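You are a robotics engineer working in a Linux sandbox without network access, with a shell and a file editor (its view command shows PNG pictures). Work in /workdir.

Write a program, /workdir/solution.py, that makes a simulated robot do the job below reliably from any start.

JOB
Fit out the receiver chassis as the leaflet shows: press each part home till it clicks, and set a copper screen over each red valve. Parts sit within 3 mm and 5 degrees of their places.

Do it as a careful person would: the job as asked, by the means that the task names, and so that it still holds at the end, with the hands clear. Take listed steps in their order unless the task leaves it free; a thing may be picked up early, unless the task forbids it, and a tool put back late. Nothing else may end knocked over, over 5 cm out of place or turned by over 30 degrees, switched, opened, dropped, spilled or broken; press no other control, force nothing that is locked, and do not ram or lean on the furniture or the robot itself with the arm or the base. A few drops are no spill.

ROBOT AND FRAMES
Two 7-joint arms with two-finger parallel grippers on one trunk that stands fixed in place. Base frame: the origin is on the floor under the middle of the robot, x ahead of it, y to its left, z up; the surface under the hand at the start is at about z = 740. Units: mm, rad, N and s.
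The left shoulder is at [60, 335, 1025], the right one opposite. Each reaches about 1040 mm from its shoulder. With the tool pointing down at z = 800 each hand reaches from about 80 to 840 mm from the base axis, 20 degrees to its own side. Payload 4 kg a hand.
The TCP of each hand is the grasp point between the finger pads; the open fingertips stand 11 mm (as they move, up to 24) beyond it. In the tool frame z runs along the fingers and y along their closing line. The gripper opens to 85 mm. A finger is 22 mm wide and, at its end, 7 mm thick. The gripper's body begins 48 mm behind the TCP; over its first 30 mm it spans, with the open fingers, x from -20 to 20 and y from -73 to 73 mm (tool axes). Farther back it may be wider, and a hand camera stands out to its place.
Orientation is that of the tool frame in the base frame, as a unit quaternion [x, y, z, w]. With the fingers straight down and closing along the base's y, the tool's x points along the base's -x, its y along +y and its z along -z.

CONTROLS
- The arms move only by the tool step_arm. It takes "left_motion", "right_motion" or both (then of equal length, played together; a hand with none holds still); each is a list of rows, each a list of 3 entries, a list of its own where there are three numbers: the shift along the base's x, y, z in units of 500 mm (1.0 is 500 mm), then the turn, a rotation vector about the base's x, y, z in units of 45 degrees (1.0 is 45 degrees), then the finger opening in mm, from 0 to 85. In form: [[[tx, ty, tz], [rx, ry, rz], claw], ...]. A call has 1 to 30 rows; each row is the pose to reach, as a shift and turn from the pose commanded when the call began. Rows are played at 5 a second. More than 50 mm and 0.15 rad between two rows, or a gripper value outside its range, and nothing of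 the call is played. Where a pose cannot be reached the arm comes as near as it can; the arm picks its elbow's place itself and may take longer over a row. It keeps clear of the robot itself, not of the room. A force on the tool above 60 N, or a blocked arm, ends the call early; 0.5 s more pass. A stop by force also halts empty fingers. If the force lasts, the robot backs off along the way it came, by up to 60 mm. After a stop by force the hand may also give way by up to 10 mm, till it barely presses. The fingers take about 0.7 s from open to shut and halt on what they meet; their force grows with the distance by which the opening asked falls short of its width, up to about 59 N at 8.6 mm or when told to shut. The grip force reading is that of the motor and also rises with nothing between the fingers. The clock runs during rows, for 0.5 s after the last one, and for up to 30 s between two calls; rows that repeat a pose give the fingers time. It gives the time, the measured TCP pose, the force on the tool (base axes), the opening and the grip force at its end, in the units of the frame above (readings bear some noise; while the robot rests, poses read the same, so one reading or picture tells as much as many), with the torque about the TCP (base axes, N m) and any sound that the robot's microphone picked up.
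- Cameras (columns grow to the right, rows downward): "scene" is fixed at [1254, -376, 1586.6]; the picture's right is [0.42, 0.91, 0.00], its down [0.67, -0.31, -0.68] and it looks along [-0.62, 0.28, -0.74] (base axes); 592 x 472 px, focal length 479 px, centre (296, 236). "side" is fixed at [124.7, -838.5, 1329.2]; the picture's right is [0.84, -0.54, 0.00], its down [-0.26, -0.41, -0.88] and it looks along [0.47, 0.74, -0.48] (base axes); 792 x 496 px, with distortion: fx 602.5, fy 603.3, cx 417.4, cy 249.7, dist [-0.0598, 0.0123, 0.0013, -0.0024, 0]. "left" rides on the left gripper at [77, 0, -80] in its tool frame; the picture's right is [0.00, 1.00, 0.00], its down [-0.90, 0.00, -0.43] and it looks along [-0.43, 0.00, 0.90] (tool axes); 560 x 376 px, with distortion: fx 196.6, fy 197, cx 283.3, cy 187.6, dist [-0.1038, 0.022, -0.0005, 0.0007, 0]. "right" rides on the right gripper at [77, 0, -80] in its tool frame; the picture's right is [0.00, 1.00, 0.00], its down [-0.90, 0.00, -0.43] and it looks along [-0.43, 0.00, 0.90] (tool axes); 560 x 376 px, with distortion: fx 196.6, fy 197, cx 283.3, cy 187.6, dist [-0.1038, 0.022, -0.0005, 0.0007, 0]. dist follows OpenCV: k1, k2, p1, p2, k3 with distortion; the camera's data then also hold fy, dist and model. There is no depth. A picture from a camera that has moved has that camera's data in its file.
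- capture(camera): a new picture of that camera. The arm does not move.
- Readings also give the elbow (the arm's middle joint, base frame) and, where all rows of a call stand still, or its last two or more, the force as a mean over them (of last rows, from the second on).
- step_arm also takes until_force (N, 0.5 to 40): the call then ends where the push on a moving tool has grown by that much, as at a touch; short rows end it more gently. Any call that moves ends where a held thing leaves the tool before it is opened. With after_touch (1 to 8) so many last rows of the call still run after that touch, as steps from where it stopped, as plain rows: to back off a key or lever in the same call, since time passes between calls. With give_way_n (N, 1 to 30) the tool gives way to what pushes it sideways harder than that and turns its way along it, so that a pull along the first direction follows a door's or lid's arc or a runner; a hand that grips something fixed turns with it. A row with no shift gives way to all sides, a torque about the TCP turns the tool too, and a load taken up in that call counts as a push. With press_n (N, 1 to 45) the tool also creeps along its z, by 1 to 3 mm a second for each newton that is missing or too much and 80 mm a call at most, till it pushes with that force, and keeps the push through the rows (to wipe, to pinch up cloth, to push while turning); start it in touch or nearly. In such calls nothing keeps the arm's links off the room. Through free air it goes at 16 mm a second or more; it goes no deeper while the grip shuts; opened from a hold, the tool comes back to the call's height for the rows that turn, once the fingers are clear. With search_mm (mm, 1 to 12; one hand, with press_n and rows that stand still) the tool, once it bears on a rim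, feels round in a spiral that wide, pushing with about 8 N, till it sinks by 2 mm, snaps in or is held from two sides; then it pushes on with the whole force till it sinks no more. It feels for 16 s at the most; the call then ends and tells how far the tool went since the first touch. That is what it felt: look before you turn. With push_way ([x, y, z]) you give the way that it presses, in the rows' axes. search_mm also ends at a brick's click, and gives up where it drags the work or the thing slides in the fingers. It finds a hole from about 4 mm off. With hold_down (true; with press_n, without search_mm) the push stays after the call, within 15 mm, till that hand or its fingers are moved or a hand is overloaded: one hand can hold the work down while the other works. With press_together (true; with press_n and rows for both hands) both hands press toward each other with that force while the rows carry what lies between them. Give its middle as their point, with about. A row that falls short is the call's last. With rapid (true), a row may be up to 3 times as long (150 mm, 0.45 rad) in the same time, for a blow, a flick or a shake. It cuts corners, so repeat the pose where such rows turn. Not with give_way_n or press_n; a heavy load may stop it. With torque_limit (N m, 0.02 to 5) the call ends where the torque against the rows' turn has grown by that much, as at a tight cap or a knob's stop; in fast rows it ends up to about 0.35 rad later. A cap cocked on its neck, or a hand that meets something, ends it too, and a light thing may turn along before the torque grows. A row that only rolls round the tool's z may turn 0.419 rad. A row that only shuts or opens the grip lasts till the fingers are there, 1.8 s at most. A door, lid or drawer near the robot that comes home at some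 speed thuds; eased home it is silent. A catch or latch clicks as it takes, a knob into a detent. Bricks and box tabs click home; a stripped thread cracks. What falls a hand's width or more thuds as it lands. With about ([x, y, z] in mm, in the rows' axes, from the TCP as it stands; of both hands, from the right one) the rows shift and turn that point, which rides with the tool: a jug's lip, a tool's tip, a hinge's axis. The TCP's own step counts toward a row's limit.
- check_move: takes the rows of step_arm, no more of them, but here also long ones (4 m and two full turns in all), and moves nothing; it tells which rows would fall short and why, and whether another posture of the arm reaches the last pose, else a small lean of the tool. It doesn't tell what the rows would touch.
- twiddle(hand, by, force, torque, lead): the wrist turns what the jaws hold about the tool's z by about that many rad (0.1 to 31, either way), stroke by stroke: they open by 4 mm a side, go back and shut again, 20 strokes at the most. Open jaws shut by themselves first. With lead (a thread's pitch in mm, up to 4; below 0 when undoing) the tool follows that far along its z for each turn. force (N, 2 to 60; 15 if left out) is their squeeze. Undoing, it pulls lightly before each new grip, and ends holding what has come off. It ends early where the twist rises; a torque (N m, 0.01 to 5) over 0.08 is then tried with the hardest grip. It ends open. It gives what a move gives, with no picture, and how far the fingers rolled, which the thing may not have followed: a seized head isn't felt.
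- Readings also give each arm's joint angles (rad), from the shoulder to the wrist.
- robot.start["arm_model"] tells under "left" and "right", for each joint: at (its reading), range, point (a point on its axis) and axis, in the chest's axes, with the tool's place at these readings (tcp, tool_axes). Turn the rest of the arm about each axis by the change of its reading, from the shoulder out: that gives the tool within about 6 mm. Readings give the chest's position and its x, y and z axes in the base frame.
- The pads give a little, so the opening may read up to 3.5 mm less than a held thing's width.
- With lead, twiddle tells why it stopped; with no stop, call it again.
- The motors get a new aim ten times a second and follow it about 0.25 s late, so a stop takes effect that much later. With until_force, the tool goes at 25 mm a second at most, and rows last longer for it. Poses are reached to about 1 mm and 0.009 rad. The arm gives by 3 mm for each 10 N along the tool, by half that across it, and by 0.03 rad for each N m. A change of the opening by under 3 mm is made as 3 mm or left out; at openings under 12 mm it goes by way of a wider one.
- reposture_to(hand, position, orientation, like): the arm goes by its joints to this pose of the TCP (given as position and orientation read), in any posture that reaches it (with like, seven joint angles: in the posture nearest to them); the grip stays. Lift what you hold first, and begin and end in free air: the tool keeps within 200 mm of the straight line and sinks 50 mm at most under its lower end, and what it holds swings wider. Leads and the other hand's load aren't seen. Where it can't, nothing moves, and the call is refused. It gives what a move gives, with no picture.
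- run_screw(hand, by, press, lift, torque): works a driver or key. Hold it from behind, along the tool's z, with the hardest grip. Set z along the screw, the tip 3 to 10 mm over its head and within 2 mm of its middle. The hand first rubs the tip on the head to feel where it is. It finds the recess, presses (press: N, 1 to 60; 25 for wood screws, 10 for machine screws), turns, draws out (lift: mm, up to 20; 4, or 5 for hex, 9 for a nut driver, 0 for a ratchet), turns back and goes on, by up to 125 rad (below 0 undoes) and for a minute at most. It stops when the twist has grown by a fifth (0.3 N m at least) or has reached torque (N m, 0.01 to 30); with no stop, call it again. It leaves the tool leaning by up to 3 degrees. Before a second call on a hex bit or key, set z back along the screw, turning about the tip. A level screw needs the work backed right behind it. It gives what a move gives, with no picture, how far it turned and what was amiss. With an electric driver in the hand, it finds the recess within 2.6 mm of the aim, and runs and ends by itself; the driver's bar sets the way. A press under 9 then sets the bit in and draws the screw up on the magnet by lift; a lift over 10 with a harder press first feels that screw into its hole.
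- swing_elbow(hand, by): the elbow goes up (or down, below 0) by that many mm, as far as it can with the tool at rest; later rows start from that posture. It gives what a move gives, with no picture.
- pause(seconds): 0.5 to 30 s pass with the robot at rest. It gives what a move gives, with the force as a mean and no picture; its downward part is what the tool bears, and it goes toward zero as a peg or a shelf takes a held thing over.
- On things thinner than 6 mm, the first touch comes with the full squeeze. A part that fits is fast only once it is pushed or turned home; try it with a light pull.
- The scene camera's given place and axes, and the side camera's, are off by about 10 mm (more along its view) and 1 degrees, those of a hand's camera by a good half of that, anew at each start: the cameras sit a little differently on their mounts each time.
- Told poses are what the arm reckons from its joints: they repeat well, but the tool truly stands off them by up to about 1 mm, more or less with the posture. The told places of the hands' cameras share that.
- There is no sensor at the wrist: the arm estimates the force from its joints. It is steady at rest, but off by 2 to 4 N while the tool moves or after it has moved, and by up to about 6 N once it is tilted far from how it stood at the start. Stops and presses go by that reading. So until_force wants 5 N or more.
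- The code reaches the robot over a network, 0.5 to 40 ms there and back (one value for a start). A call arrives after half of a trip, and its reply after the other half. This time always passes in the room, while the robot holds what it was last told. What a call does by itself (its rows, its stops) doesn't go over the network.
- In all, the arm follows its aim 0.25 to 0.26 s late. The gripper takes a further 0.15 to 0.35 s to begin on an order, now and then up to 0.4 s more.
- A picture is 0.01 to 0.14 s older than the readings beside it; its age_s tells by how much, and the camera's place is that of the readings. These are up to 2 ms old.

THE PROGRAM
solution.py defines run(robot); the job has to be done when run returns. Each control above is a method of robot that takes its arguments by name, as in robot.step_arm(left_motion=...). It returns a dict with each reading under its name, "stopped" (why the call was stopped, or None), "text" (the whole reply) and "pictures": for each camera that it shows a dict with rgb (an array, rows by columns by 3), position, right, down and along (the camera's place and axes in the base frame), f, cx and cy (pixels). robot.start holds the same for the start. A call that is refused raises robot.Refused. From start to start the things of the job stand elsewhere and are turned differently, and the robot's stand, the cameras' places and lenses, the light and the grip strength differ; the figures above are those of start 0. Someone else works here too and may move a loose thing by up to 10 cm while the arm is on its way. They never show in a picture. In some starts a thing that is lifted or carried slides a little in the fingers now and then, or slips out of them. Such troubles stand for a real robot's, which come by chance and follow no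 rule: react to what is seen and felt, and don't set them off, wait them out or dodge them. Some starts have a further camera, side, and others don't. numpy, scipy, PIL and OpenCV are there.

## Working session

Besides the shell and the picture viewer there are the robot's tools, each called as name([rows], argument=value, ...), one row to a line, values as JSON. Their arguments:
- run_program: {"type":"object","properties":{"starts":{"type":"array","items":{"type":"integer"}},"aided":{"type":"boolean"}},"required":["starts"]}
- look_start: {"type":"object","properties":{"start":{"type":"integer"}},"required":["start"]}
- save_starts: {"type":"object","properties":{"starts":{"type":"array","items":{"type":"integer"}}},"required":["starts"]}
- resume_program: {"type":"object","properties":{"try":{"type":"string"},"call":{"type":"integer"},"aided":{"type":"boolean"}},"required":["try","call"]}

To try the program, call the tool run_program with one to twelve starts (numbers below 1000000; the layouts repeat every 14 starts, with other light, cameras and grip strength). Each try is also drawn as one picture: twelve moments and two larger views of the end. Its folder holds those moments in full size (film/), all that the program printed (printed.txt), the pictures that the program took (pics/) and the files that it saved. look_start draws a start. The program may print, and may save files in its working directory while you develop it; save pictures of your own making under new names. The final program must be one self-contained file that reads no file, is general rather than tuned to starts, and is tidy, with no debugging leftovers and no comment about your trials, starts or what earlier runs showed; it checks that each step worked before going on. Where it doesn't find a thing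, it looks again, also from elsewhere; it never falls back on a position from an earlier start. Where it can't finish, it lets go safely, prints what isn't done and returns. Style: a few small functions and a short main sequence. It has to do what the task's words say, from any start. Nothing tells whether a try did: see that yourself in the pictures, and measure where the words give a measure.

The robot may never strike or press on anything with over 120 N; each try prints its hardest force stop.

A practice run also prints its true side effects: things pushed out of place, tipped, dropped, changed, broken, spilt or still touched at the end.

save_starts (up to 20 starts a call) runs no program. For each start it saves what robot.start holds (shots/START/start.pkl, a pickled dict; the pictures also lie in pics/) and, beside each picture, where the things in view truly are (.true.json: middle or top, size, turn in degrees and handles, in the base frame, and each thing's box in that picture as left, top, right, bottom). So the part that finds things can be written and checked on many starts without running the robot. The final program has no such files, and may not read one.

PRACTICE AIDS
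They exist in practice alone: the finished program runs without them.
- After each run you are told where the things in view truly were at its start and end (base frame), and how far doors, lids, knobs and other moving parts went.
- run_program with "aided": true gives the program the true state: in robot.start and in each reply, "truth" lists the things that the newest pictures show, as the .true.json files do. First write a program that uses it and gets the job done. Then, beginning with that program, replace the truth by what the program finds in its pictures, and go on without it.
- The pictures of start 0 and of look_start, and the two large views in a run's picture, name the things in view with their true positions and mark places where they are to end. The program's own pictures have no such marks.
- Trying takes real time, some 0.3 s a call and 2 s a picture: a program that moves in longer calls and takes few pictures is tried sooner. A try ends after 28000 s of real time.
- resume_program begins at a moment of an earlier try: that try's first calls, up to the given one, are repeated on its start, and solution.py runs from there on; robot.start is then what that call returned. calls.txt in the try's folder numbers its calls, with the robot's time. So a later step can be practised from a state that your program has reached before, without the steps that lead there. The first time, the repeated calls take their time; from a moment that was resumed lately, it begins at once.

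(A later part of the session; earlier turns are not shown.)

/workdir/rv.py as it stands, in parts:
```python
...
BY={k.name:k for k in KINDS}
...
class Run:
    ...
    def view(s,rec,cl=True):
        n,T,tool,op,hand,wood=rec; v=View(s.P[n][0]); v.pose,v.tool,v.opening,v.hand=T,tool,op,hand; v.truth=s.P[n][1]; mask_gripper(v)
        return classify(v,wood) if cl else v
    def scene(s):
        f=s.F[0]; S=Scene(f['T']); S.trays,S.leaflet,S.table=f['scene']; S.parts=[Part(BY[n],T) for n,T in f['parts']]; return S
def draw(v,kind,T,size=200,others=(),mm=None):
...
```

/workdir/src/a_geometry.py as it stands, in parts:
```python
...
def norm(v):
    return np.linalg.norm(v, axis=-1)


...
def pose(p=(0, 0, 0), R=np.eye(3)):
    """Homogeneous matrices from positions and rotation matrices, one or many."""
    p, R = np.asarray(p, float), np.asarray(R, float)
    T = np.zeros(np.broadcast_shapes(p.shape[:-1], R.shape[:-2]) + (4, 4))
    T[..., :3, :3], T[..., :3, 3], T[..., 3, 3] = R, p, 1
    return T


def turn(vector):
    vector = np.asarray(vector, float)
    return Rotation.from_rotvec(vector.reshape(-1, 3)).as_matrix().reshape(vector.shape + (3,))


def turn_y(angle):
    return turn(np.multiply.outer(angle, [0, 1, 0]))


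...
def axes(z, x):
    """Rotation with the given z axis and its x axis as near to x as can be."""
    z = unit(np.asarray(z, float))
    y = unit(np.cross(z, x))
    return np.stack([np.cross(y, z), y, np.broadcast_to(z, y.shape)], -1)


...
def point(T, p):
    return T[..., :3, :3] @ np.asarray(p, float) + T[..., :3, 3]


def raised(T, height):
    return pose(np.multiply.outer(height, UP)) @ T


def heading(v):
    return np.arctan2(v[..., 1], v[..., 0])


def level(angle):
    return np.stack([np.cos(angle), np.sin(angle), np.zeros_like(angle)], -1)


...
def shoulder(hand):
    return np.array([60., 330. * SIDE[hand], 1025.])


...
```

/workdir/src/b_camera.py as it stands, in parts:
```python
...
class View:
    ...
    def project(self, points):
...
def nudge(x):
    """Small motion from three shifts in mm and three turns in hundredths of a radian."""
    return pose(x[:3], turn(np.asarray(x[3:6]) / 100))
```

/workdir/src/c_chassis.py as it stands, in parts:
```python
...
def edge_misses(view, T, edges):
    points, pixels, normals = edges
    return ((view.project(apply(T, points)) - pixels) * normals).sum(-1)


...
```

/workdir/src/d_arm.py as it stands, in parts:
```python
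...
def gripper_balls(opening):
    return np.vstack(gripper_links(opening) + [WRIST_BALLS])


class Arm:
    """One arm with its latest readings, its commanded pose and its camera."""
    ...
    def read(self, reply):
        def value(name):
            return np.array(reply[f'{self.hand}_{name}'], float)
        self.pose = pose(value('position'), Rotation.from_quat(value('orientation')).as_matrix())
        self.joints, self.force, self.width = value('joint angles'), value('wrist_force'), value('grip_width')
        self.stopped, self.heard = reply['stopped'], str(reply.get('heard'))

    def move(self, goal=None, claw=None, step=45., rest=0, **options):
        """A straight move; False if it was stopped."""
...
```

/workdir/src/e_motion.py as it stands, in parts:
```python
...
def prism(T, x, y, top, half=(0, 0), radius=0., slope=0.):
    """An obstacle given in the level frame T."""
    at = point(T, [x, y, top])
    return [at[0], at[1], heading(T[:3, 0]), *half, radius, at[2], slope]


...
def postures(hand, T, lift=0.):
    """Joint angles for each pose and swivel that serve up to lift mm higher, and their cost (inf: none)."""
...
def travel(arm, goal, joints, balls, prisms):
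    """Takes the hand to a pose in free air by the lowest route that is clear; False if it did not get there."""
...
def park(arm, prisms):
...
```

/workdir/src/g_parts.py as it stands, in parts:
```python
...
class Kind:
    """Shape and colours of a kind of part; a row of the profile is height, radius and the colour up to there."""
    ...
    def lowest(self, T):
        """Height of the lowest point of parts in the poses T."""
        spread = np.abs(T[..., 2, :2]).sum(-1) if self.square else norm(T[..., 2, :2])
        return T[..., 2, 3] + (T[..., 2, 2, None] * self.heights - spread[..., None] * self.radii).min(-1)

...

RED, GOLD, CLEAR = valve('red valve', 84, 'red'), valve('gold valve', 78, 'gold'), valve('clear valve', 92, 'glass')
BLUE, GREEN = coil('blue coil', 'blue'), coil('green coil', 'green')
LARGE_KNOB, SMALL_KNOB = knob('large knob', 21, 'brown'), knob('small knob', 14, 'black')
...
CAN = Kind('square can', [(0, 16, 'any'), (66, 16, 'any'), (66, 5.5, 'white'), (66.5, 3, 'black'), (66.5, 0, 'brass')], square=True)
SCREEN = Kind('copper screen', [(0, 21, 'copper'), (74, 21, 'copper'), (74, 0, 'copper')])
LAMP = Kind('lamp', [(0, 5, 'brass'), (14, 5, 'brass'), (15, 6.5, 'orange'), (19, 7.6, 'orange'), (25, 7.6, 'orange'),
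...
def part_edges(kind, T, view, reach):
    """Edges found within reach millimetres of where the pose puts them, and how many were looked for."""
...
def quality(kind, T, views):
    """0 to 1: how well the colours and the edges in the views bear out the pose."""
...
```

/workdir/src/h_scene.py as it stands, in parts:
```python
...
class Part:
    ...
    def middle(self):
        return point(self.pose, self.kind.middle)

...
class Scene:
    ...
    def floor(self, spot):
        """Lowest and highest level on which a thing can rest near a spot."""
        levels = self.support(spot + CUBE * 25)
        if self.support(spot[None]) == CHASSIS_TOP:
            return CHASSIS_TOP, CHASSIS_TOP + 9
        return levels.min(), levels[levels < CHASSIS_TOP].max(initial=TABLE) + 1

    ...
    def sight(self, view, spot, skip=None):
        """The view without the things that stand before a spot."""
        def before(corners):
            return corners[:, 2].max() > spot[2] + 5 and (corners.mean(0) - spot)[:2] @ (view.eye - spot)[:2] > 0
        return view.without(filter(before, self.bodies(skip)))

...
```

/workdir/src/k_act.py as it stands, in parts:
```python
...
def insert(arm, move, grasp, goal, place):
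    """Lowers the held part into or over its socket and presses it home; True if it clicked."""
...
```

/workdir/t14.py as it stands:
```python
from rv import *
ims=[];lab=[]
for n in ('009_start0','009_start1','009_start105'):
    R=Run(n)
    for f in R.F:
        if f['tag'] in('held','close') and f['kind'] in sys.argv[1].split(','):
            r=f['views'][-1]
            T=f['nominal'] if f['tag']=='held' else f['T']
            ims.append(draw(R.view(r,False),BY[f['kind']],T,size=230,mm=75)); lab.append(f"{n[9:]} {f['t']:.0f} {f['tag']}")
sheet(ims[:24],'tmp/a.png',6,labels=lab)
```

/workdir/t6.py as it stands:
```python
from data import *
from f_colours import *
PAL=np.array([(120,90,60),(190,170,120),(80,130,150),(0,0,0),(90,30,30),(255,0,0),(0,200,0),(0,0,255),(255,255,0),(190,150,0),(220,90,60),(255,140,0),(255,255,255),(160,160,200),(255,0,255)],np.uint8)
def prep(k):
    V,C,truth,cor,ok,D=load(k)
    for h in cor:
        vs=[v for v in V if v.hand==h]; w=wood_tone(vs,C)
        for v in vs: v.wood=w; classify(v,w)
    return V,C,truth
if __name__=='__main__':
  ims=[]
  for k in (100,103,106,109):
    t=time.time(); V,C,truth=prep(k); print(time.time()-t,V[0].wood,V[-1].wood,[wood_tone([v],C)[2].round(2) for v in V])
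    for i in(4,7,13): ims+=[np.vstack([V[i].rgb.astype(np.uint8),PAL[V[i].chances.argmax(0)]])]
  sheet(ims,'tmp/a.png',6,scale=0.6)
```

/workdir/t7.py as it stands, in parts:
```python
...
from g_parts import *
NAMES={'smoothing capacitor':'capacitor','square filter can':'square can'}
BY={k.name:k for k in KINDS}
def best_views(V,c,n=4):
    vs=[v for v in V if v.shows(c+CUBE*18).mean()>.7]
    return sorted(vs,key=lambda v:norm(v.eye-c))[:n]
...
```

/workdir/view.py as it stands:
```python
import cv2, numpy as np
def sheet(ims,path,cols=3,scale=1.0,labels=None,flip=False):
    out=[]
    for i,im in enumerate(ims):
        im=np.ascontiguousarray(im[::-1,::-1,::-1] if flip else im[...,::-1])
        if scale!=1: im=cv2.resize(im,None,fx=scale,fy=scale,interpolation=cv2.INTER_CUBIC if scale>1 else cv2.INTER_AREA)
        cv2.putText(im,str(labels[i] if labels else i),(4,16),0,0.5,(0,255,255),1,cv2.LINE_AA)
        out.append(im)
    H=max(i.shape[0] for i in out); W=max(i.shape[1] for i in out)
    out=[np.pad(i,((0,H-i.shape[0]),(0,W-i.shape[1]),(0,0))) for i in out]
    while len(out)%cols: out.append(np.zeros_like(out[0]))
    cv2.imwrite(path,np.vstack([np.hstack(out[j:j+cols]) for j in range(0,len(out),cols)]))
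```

View /workdir/tmp/a.png

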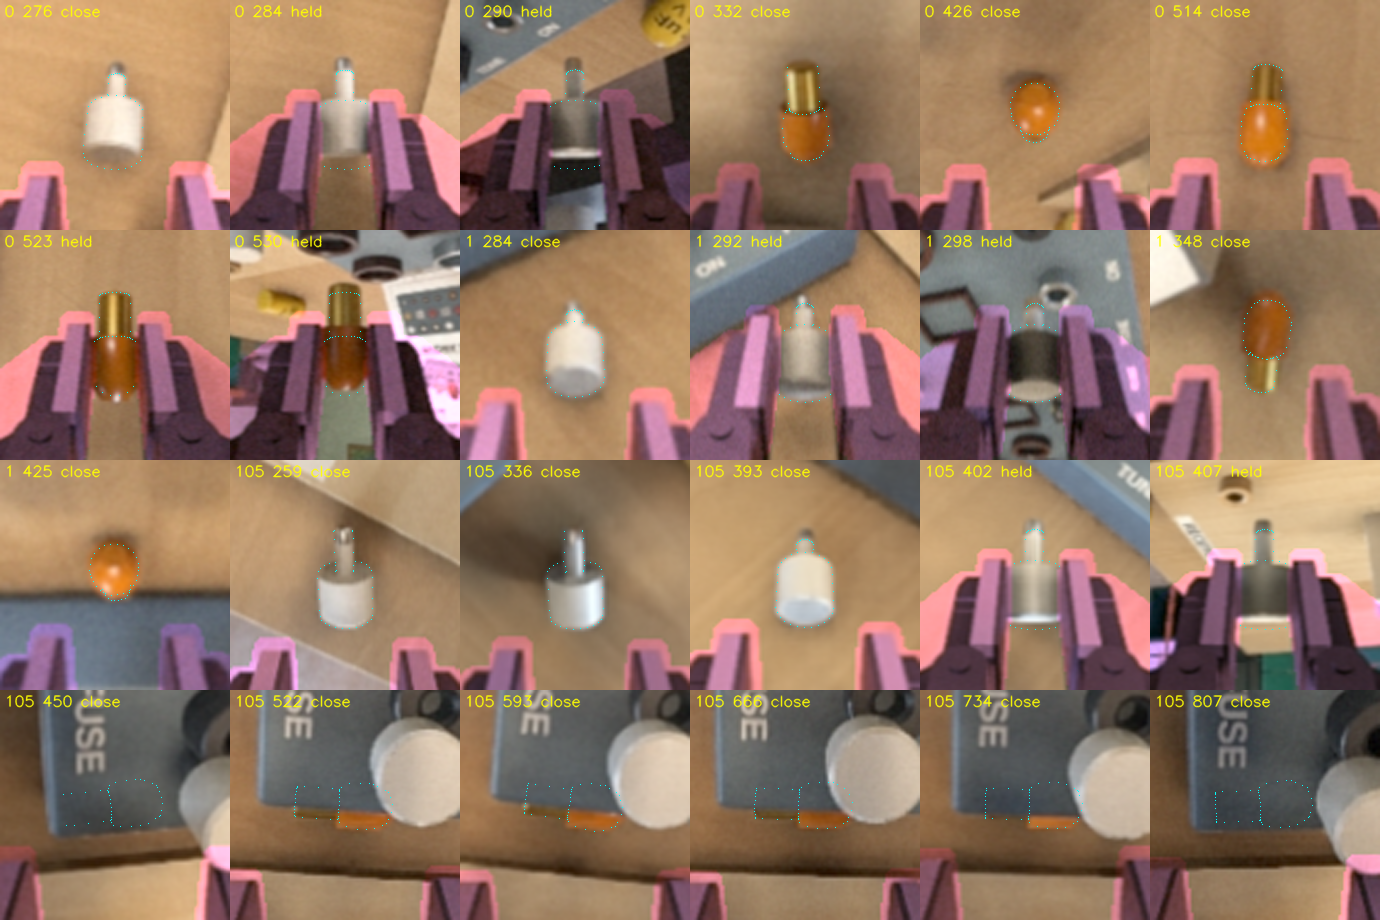

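```bash
cd /workdir; export OMP_NUM_THREADS=1 OPENBLAS_NUM_THREADS=1; python t14.py "large knob,small knob"; cat t8.py; cat data.py
```

```text
from t7 import *
from h_scene import *
ORDER=[RED,RED,GREEN,BLUE,CAPACITOR,CAPACITOR,GOLD,SCREEN,SCREEN,CAN,CAN,CLEAR,CLEAR,LARGE_KNOB,SMALL_KNOB,SMALL_KNOB,LAMP,FUSE]
def one(k):
    V,C,truth=prep(k); t0=time.time(); S=Scene(C); S.chart(V); t1=time.time(); msg=''; R=[]
    for kind in ORDER:
        p=S.find(kind,V)
        if p is None: msg+=f' [no {kind.name}]'; continue
        S.parts.append(p)
        ts=[t for t in truth if NAMES.get(t['name'],t['name'])==kind.name]; e=np.zeros(3); dt=0
        if ts:
            t=min(ts,key=lambda t:norm(t['centre']-p.middle)); e=p.middle-t['centre']; tilt=np.degrees(np.arccos(p.pose[2,2])); dt=abs(tilt-t['tilt'])
            if kind in(SCREEN,CAPACITOR): dt=min(dt,abs(180-tilt-t['tilt']))
            if norm(e)>3.5 or dt>6: msg+=f' [{kind.name} {norm(e):.0f}mm {dt:.0f}deg q{p.fit:.2f}]'
        R.append((kind.name,p.pose,e,dt,p.fit,draw(S.best_views(V,p.middle,p)[-1],kind,p.pose)))
    M=mosaic(V,C,744,res=2.); 
    def px(P): L=apply(inv(C),P); return np.c_[(700-L[:,1])/2,(420-L[:,0])/2].round().astype(np.int32)
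    cv2.polylines(M,[px(np.c_[S.table[:,0],np.full(len(S.table),740)])],True,(0,255,0))
    for side,T in S.trays.items():
        cv2.polylines(M,[px(apply(T,np.array([[1,1,0],[1,-1,0],[-1,-1,0],[-1,1,0]])*[150,110,0]))],True,(255,0,0))
        for x,y,r in TRAY_RINGS[side]: cv2.circle(M,tuple(map(int,px(apply(T,[[x,y,0]]))[0])),r//2,(255,0,0))
    if S.leaflet is not None: cv2.polylines(M,[px(apply(S.leaflet,[[0,210,0],[0,-210,0]]))],True,(255,0,255))
    print(k,f'{t1-t0:.0f}s {time.time()-t1:.0f}s',msg,flush=True)
    return k,R,M,(S.chassis,S.trays,S.leaflet,S.table)
if __name__=='__main__':
    from multiprocessing import Pool; import collections
    ks=[int(a) for a in sys.argv[1:]] or KS
    with Pool(2) as P: A=P.map(one,ks,1)
    pickle.dump(A,open('tmp/fits.pkl','wb'))
    sheet([a[2] for a in A[:12]],'tmp/b.png',3,labels=ks)
    E=collections.defaultdict(list)
    for a in A:
        for r in a[1]: E[r[0]].append(r)
    out=[]
    for n,l in E.items():
        e=np.array([[norm(r[2]),r[2][2],r[2]@r[1][:3,2],r[3],r[4]] for r in l]); print(f'{n:14s}',len(l),'err,z,axial,tilt,q',np.median(e,0),'minq',e[:,4].min().round(2))
        l.sort(key=lambda r:r[4]); out+=[r[5] for r in (l*9)[:6]+(l*2)[-2:]]
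    sheet(out,'tmp/a.png',16,labels=['']*200)
import sys; sys.path.insert(0,'/workdir/src')
from e_motion import *
import pickle,time,os,json,glob
from view import sheet
np.set_printoptions(suppress=True,precision=2,linewidth=200)
class Fake:
    def __init__(s,r): s.start=dict(r['st'],pictures={r['hand']:r['pic']})
    def capture(s,camera): return s.start
KS=[int(p.split('start')[1].split('/')[0]) for p in sorted(glob.glob('/workdir/runs/00[89]_start*/log.pkl'))]
def load(k):
    path=glob.glob(f'/workdir/runs/00[89]_start{k}/log.pkl')[0]; D=pickle.load(open(path,'rb'))
    V=[Arm(Fake(r),r['hand']).look() for r in D['log']]
    f=f'/workdir/tmp/cal_{k}.pkl'
    if not os.path.exists(f): pickle.dump(calibrate(V,list(D['cal'].values())[0][1]),open(f,'wb'))
    cor,C,ok=pickle.load(open(f,'rb'))
    for v in V: v.pose=v.told@cor[v.hand]; mask_gripper(v)
    truth={}
    for r in D['log']:
        for t in r['truth']: truth[(t['name'],tuple(t['centre']))]=t
    return V,C,list(truth.values()),cor,ok,D
def mosaic(V,C,z,x=(-260,420),y=(-700,700),res=1.):
    xs,ys=np.arange(x[1],x[0],-res),np.arange(y[1],y[0],-res)
    P=apply(C,grid(xs,ys,[z-784])).reshape(len(xs),len(ys),3); best=np.full(P.shape[:2],1e9); out=np.zeros(P.shape,np.uint8)
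    for v in V:
        uv=v.project(P).astype(np.float32); d=np.where(v.lookup(v.clear,uv)>0,norm(P-v.eye),1e9); m=d<best; best[m]=d[m]
        out[m]=np.clip(cv2.remap(v.rgb,uv[...,0],uv[...,1],cv2.INTER_LINEAR),0,255)[m]
    return out
if __name__=='__main__':
    for k in KS:
        t=time.time(); V,C,truth,cor,ok,D=load(k)
        print(k,C[:2,3],np.degrees(heading(C[:3,0])).round(2),ok,[np.r_[c[:3,3],Rotation.from_matrix(c[:3,:3]).as_rotvec()*100] for c in cor.values()],len(truth),round(time.time()-t,1))
    print(truth[0])
    sheet([mosaic(*load(k)[:2],744,res=1.6) for k in (100,102,105,107,110,111)],'tmp/a.png',2)
```

View /workdir/tmp/a.png

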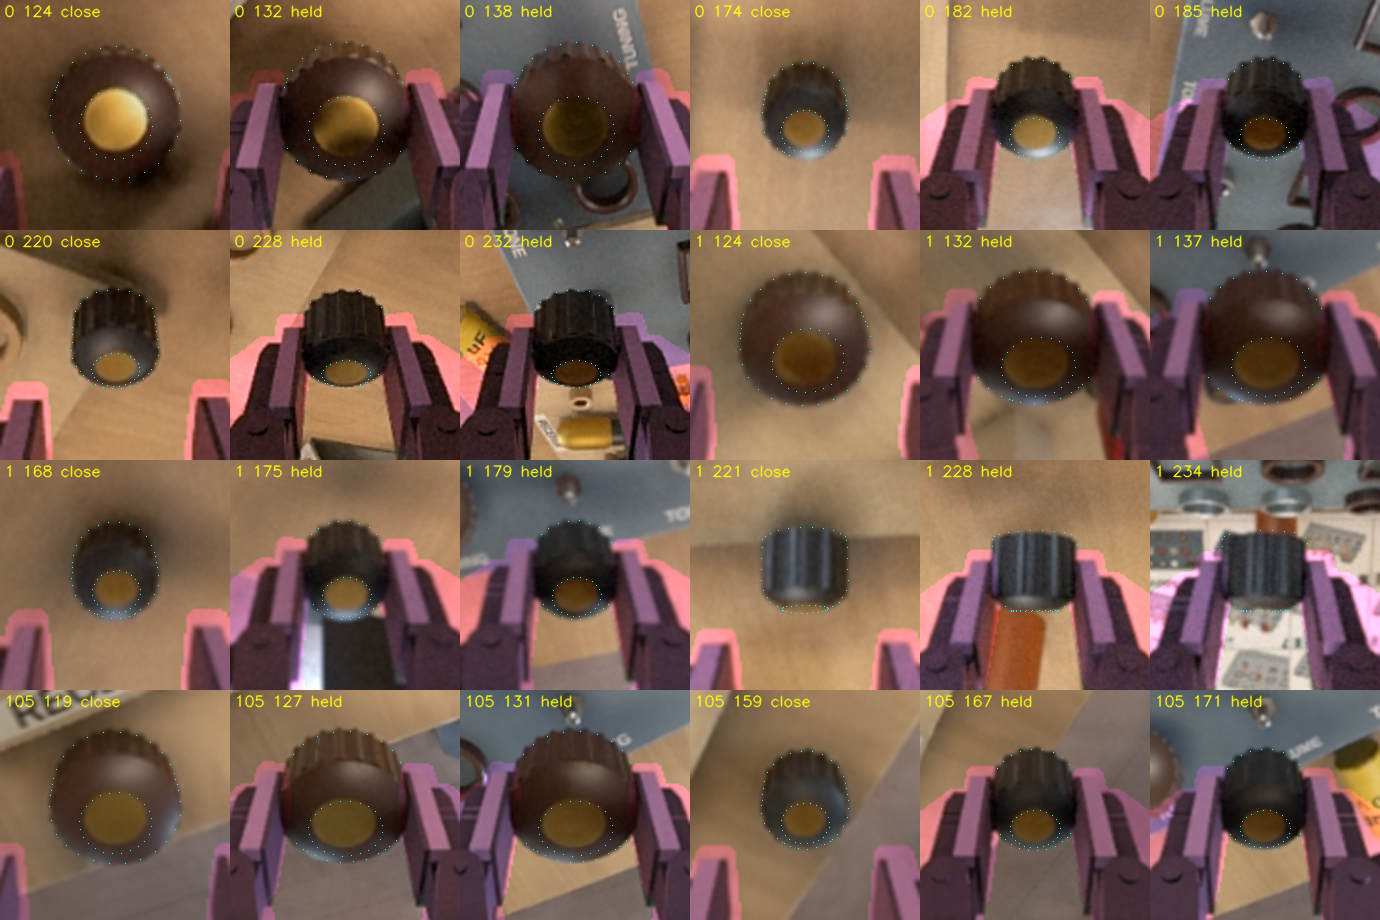

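```bash
cd /workdir; export OMP_NUM_THREADS=1 OPENBLAS_NUM_THREADS=1; cat t7.py | head -30; cat > t15.py <<'E'
# joint shape fit
from rv import *
import copy, t7
np.set_printoptions(precision=2)
def K(name,prof,**k): return Kind(name,prof,**k)
SH={
'fuse':([3,4,17,9,33],lambda s:K('fuse',[(0,s[0],'any'),(s[1],s[0],'any'),(s[2],s[0],'white'),(s[2],s[3],'white'),(s[4],s[3],'white'),(s[4],0,'white')])),
'lamp':([5,14,8,24,7,28.3,4,31.5,32.8],lambda s:K('lamp',[(0,s[0],'brass'),(s[1],s[0],'brass'),(s[1],s[2],'orange'),(s[3],s[2],'orange'),(s[5],s[4],'orange'),(s[7],s[6],'orange'),(s[8],0,'orange')])),
'large knob':([21,15,17.5,19.5,9.5,22.4],lambda s:K('large knob',[(0,s[0],'brown'),(s[1],s[0],'brown'),(s[3],s[2],'brown'),(s[5],s[4],'brown'),(s[5],0,'brass')])),
'small knob':([14,15,11.7,19.5,6.4,22.4],lambda s:K('small knob',[(0,s[0],'black'),(s[1],s[0],'black'),(s[3],s[2],'black'),(s[5],s[4],'black'),(s[5],0,'brass')])),
'capacitor':([15,61.5],lambda s:K('capacitor',[(0,s[0],'yellow'),(s[1],s[0],'yellow'),(s[1],0,'yellow')])),
'blue coil':([13,16,15,68],lambda s:K('blue coil',[(0,s[0],'black'),(s[1],s[0],'black'),(s[1],s[2],'blue'),(s[3],s[2],'blue'),(s[3],0,'any')])),
'copper screen':([21,74],lambda s:K('copper screen',[(0,s[0],'copper'),(s[1],s[0],'copper'),(s[1],0,'copper')])),
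}
for n,L,c in (('red valve',84,'red'),('gold valve',78,'gold'),('clear valve',92,'glass')):
    SH[n]=([13,22.5,15.5,32,L-17,11.6,L-6,5.5,L-1.5,L],lambda s,n=n,c=c:K(n,[(0,s[0],'black'),(s[1],s[0],'black'),(s[3],s[2],c),(s[4],s[2],c),(s[6],s[5],c),(s[8],s[7],c),(s[9],0,c)]))
def instances(name):
    out=[]; old=BY[name]
    for n in ('009_start0','009_start1','009_start105'):
        R=Run(n); S=R.scene(); V0=[R.view(r) for r in R.F[0]['views']]
        for i,f in enumerate(R.F):
            if f['tag']=='close' and f['kind']==name:
                T=f['T']; V=[S.sight(R.view(r),point(T,old.middle),min(S.parts,key=lambda p:norm(p.middle-point(T,old.middle)))) for r in f['views']]
                if quality(old,T,V)<0.6: continue
                for p in S.parts:
                    if p.kind is old and norm(p.middle-point(T,old.middle))<4: V+=S.best_views(V0,p.middle,p)
                for g in R.F[i+1:i+3]:
                    if g['tag']!='held': break
                    v=R.view(g['views'][0]); v.pose=T@inv(g['nominal'])@v.pose; V.append(v); break
                for v in V: v.truth=None
                out.append([T,V,S.floor(point(T,old.middle))])
    return out
def fitshape(name):
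    s,make=SH[name]; s=np.array(s,float); s0=s.copy(); I=instances(name)
    for it,reach in enumerate((4,3,2,1.5,1.5,1.2)):
        kind=make(s); E=[]
        ds=[make(s+1e-4*e) for e in np.eye(len(s))]
        P0=kind.edge_ends.mean(1); J=np.array([(d.edge_ends.mean(1)-P0)/1e-4 if len(d.edge_ends)==len(P0) else 0*P0 for d in ds])
        for T,V,fl in I:
            e=[]
            for v in V:
                (p,px,nm),w=part_edges(kind,T,v,reach); idx=norm(p[:,None]-P0).argmin(1) if len(p) else np.zeros(0,int); e.append((v,idx,px,nm,w))
            E.append(e)
        def mis(x):
            P=P0+np.tensordot(x[:len(s)],J,1); r=[(s+x[:len(s)]-s0)*0.15]
            for k,(T,V,fl) in enumerate(I):
                y=x[len(s)+6*k:][:6]; M=T@pose(kind.middle)@nudge(y)@pose(-kind.middle)
                r+=[edge_misses(v,M,(P[idx],px,nm))*w for v,idx,px,nm,w in E[k]]+[y*0.1]
            return np.concatenate(r)
        x=least_squares(mis,np.zeros(len(s)+6*len(I)),loss='soft_l1',f_scale=.4,max_nfev=6).x
        for k in range(len(I)): I[k][0]=I[k][0]@pose(kind.middle)@nudge(x[len(s)+6*k:][:6])@pose(-kind.middle)
        s=s+x[:len(s)]
    kind=make(s); print(name,len(I),s,'rms',np.median(np.abs(mis(x))).round(2))
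    print('   tilt',np.degrees([np.arccos(T[2,2]) for T,V,f in I]).round(1),'low',np.array([kind.lowest(T)-(740 if kind.lowest(T)<744.5 else 748) for T,V,f in I]).round(1))
    return [draw(v,kind,T,size=170,mm=kind.length*1.2+10) for T,V,f in I[:4] for v in (V[1],V[-1])]
if __name__=='__main__':
    ims=[]
    for n in sys.argv[1].split(','): ims+=(fitshape(n)*8)[:8]
    sheet(ims,'tmp/a.png',8,labels=['']*99)
E
time python t15.py "fuse,lamp,large knob,small knob"
```

```text
from t6 import *
from g_parts import *
NAMES={'smoothing capacitor':'capacitor','square filter can':'square can'}
BY={k.name:k for k in KINDS}
def best_views(V,c,n=4):
    vs=[v for v in V if v.shows(c+CUBE*18).mean()>.7]
    return sorted(vs,key=lambda v:norm(v.eye-c))[:n]
def rest(kind):
    def f(T):
        l=kind.lowest(T); return [max(740-l,l-748,0)]
    return f
def draw(v,kind,T,size=130,mm=120):
    c=point(T,kind.middle); u=v.project(c); w=int(min(mm,kind.length*1.5+15)*197/norm(v.eye-c))|1; s=size/w
    im=cv2.resize(cv2.getRectSubPix(v.rgb,(w,w),tuple(map(float,u))),(size,size),interpolation=cv2.INTER_CUBIC).clip(0,255).astype(np.uint8)
    for p in outline(kind,T,v)[1]:
        q=((p-u)*s+(size-1)/2).round().astype(int)
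        if 0<=q.min() and q.max()<size: im[q[1],q[0]]=(0,255,255)
    return im
if __name__=='__main__':
  import collections; E=collections.defaultdict(list); F={}; ims=collections.defaultdict(list)
  for k in KS:
    V,C,truth=prep(k); t0=time.time(); F[k]=[]
    for t in truth:
        kind=BY[NAMES.get(t['name'],t['name'])]; c=np.array(t['centre']); vs=best_views(V,c)
        if not vs: print('unseen',k,t); continue
        T0=search(kind,vs,c+RANDOM.normal(size=3)*[5,5,0],(740,748)); T=refine(kind,T0,vs,rest(kind))
        m,s=agreement(kind,T,vs); e=point(T,kind.middle)-c; tilt=np.degrees(np.arccos(T[2,2]))
        E[kind.name].append([norm(point(T0,kind.middle)-c),norm(e),*e,abs(tilt-t['tilt']),m/s,e@T[:3,2]]); F[k].append((kind.name,T,norm(e),abs(tilt-t['tilt'])))
        ims[kind.name].append((norm(e),draw(vs[0],kind,T)))
  pickle.dump(F,open('tmp/fits.pkl','wb'))
fuse 4 [ 2.32  0.27 12.29  8.83 27.49] rms 0.27
   tilt [89.9 85.8 90.6 86.1] low [0.9 1.8 0.2 0.4]
lamp 5 [ 5.06 13.22  7.6  26.25  3.81 32.13  3.96 32.21 32.28] rms 0.29
   tilt [96.2 87.6 92.6 91.3 89.4] low [ 1.9  3.7  2.3 -0.2  2.5]
large knob 3 [20.69 17.28 17.16 20.67  9.63 21.57] rms 0.26
   tilt [1.1 0.2 0.3] low [0.6 0.3 0.5]
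small knob 6 [13.73 15.29 13.13 18.06  6.42 21.72] rms 0.27
   tilt [ 0.4  0.3  0.5 33.6  0.7  0.1] low [1.6 3.2 0.9 0.6 0.3 0.4]
real	1m22.610s
user	1m18.176s
sys	0m4.024s
```

View /workdir/tmp/a.png

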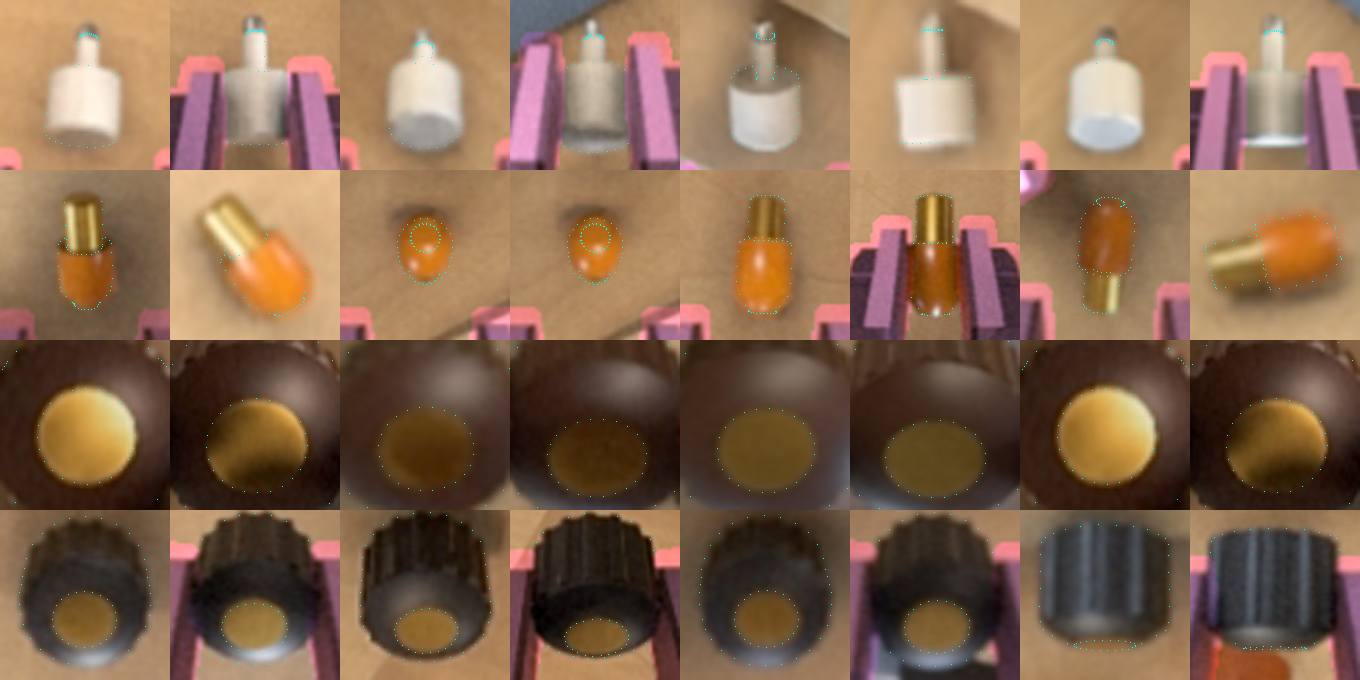

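```bash
cd /workdir; export OMP_NUM_THREADS=1 OPENBLAS_NUM_THREADS=1; (python t15.py "capacitor,blue coil,red valve" > tmp/o1.txt &); python t15.py "gold valve,clear valve,copper screen"; sleep 5; cat tmp/o1.txt
```

```text
gold valve 10 [12.56 22.76 15.03 30.14 60.59 11.21 71.69  4.89 76.21 77.17] rms 0.25
   tilt [94.4 90.3 89.3 87.3 88.7 88.2 88.6 89.4 89.1 90.2] low [ 1.  -0.1 -0.2  0.6  0.1  0.3  0.5 -0.1 -0.2  0.5]
clear valve 8 [12.79 22.9  15.43 31.86 75.27 11.34 86.36  5.03 90.53 91.47] rms 0.28
   tilt [93.1 91.3 90.6 90.  94.1 90.6 90.7 90.2] low [-3.1 -1.2 -0.4 -0.3 -3.5 -0.8 -0.9  0.4]
copper screen 6 [20.97 73.22] rms 0.41
   tilt [ 0.9  0.9  1.1 93.5 90.7 90.5] low [ 2.   0.7 -0.3 -3.5 -1.  -0.5]
capacitor 7 [14.88 60.36] rms 0.36
   tilt [92.9 90.6 89.6 89.6 89.8 90.3 92. ] low [-3.7 -0.4  0.   0.2 -0.5 -0.  -1.5]
blue coil 3 [12.85 16.6  15.17 67.56] rms 0.27
   tilt [91.9 89.3 91.2] low [ 4.2 -1.9 -1.8]
red valve 7 [12.89 22.96 15.22 29.54 67.18 12.11 77.93  5.27 82.89 84.02] rms 0.28
   tilt [ 0.9 89.   0.3 88.5  0.2 91.6 89.7] low [ 0.  -0.7  0.3 -0.1  0.8 -0.9  0.7]
```

View /workdir/tmp/a.png

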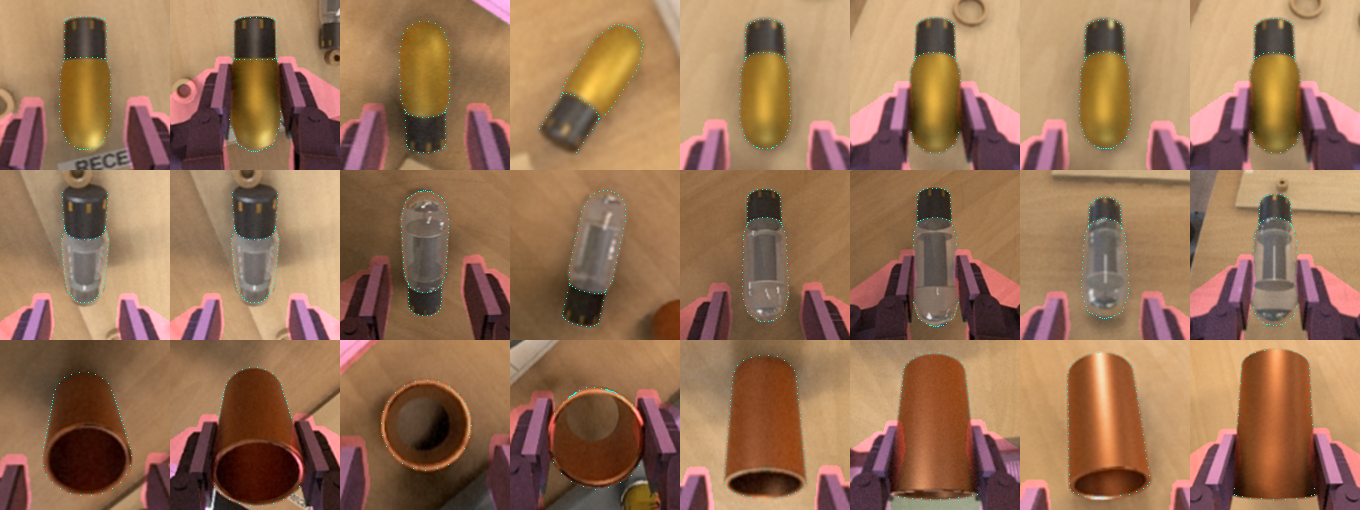

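```bash
cd /workdir; export OMP_NUM_THREADS=1 OPENBLAS_NUM_THREADS=1; cat > t16.py <<'E'
from rv import *
ims=[];lab=[]
def crop(v,c,mm,size):
    u=v.project(c); w=int(mm*197/norm(v.eye-c))|1
    im=cv2.resize(cv2.getRectSubPix(v.rgb,(w,w),tuple(map(float,u))),(size,size),interpolation=cv2.INTER_CUBIC)
    return (np.clip(im/255,0,1)**.7*255).astype(np.uint8)
for n in ('009_start105','009_start0'):
    R=Run(n)
    for f in R.F:
        if f['tag'] in('held','close','seat') and f['kind']=='copper screen':
            r=f['views'][-1]; T=f['nominal'] if f['tag']=='held' else f['T']; c=point(T,SCREEN.middle)
            tr=[t for t in R.P[r[0]][1] if t['name']=='copper screen']; t=min(tr,key=lambda t:norm(t['centre']-c)) if tr else {}
            if f['tag']!='held': ims.append(crop(R.view(r,False),c,115,330)); lab.append(f"{n[9:]} {f['t']:.0f} {f['tag']} tilt {t.get('tilt')} yaw {t.get('yaw')}")
sheet(ims[:12],'tmp/a.png',4,labels=lab)
E
python t16.py
```

```text
(no output)
```

View /workdir/tmp/a.png

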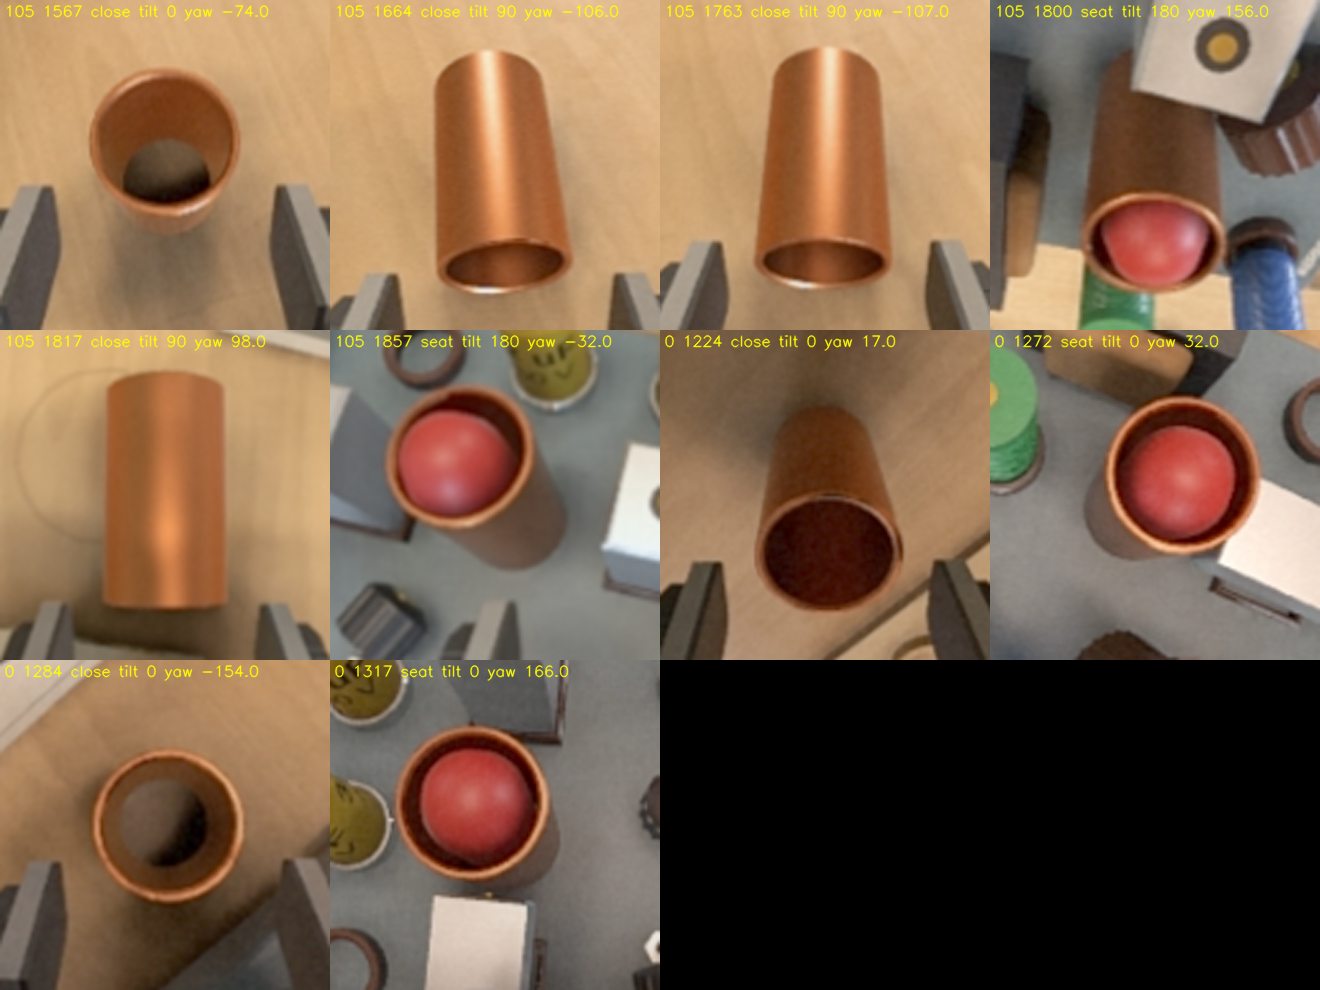

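```bash
cd /workdir; export OMP_NUM_THREADS=1 OPENBLAS_NUM_THREADS=1; python - <<'E'
s=open('t15.py').read()
s=s.replace("+[y*0.1]","+[y*0.1,[2*(M[2,3]+M[2,2]*kind.length*.7-s[RAD[name]]-x[RAD[name]]-740-8*(kind.lowest(T)>745.5))]*(name in RAD) if name in RAD else []]")
s=s.replace("def instances","RAD={'fuse':3,'lamp':2}\nSH['fuse']=([3,4,16,9,32],lambda s:K('fuse',[(0,s[0],'any'),(4,s[0],'any'),(s[2],s[0],'white'),(s[2],s[3],'white'),(s[4],s[3],'white'),(s[4],0,'white')]))\nSH['lamp']=([5,14,8,26,34],lambda s:K('lamp',[(0,s[0],'brass'),(s[1],s[0],'brass'),(s[1],s[2],'orange'),(s[3],s[2],'orange'),(s[3]+(s[4]-s[3])*.5,s[2]*.87,'orange'),(s[3]+(s[4]-s[3])*.87,s[2]*.5,'orange'),(s[4],0,'orange')]))\ndef instances")
s=s.replace("out.append([T,V,","out.append([T@pose([0,0,-2*(name=='fuse')]),V,")
open('t15.py','w').write(s)
E
sed -i 's/size=170,mm=kind.length\*1.2+10) for T,V,f in I\[:4\]/size=330,mm=kind.length*1.2+10) for T,V,f in I[:4]/; s/sheet(ims,.tmp\/a.png.,8/sheet(ims,"tmp\/a.png",4/' t15.py; python t15.py fuse,lamp
```

```text
fuse 4 [ 2.44  4.   15.76  8.89 31.01] rms 0.24
   tilt [89.9 87.9 95.5 86.6] low [ 0.7  1.1 -0.6  0.1]
lamp 5 [ 5.11 13.61  7.75 25.4  32.84] rms 0.29
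   tilt [97.4 88.2 89.7 89.2 88.8] low [ 1.   1.8  1.4 -0.   1.3]
```

View /workdir/tmp/a.png

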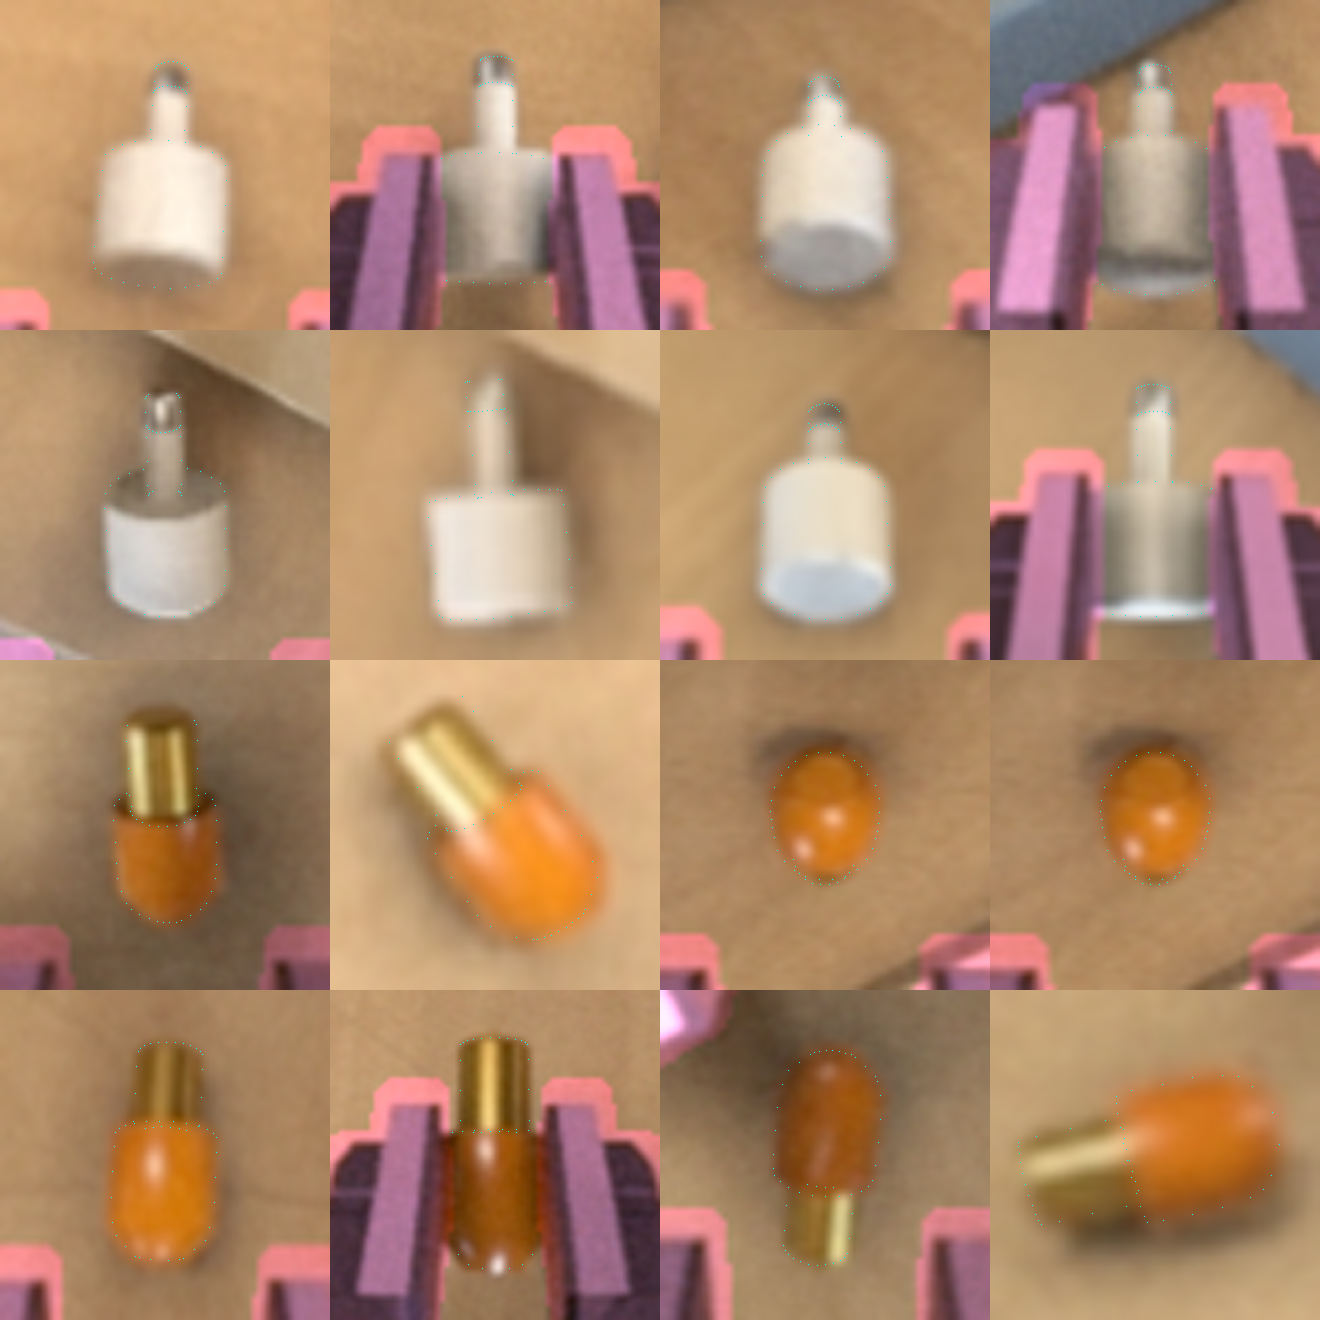

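```bash
cd /workdir; export OMP_NUM_THREADS=1 OPENBLAS_NUM_THREADS=1; python - <<'E'
import re
t=0;S={}
for l in open('runs/009_start0/calls.txt'):
    a=l.split(); n=a[3]; d=float(a[1])-t; t=float(a[1]); S.setdefault(n,[0,0]); S[n][0]+=1; S[n][1]+=d
print(S)
from rv import *
R=Run('009_start0'); S=R.scene()
for p in S.parts: print(p.kind.name,p.middle.round())
E
cat > x_press.py <<'E'
import os
os.environ['OMP_NUM_THREADS']=os.environ['OPENBLAS_NUM_THREADS']='1'
import sys; sys.path.insert(0,'/workdir/src')
from e_motion import *
import pickle,traceback
def run(robot):
    k=int(os.getcwd().split('start')[1])//14%4
    hand=['left','right','left','right'][k]; arm=Arm(robot,hand); L=[]
    spot=np.array([[500,30,740],[500,-60,740],[705,-50,784],[585,-120,784]][k],float)
    tilt=[0,30,-30,45][k]
    class R:
        Refused=robot.Refused
        def __getattr__(s,n):
            def f(**kw):
                r=getattr(robot,n)(**kw); s.last=r; return r
            return f
    arm.robot=R()
    def log(tag): L.append((tag,hand,arm.aim,arm.pose,arm.joints,arm.force,np.array(arm.robot.last[hand+'_wrist_torque']),arm.stopped)); pickle.dump(L,open('L.pkl','wb'))
    other=Arm(robot,[h for h in SIDE if h!=hand][0]); P=[prism(np.eye(4),0,0,850,(3000,3000))]; park(other,P)
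    out=heading(spot-shoulder(hand))
    Rm=axes(-UP,-level(out))@turn_y(np.radians(tilt))
    tool=pose(spot+UP*11*abs(np.sin(np.radians(tilt))),Rm)@pose(-24.4*UP)
    arm.move(claw=0)
    j,c=postures(hand,tool,120); travel(arm,raised(tool,120),j[c.argmin()],gripper_balls(0),P[:0]+[prism(np.eye(4),0,0,800,(3000,3000))])
    arm.move(raised(tool,8),step=15); log('free')
    arm.move(raised(tool,-8),step=2,until_force=5); log('touch')
    base=arm.aim
    for d in [(0,0,-3),(0,0,-6),(0,0,-9),(0,0,-12),(2,0,-12),(-2,0,-12),(-4,0,-12),(-2,2,-12),(-2,-2,-12),(0,0,-12)]:
        arm.move(pose(d)@base); log('push')
    for w in np.r_[np.eye(3),-np.eye(3)]*0.012:
        arm.move(pose(base[:3,3]-12*UP,turn(w)@base[:3,:3])); log('turn')
    arm.move(raised(base,-6)); log('push'); arm.move(base); log('back'); arm.move(raised(base,3)); log('free')
    try:
        arm.move(rest=10,press_n=25,push_way=[0,0,-1],give_way_n=2); log('both'); print(arm.robot.last['text'][:300])
    except Exception as e: print('refused',e)
    arm.move(raised(arm.aim,25),step=5); log('free')
    arm.move(raised(base,2),step=5); log('free')
    arm.move(raised(base,-14),step=2,give_way_n=2); log('give')
    arm.move(raised(base,40),step=5); log('free')
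E
cp x_press.py solution.py
```

```text
{'reposture_to': [307, 903.7000000000003], 'capture': [211, 3.0000000000000426], 'step_arm': [368, 827.2999999999997]}
red valve [680. 274. 763.]
red valve [626. 200. 791.]
green coil [730. 169. 762.]
blue coil [569. 368. 763.]
capacitor [ 867. -417.  757.]
capacitor [ 476. -200.  755.]
gold valve [ 533. -353.  763.]
copper screen [789. -95. 778.]
copper screen [575. 467. 777.]
square can [ 627. -375.  783.]
square can [627. 275. 783.]
clear valve [ 585. -463.  763.]
clear valve [661. 476. 755.]
large knob [796.  45. 753.]
small knob [ 735. -526.  753.]
small knob [766. 373. 759.]
lamp [ 625. -310.  757.]
fuse [ 805. -318.  749.]
```

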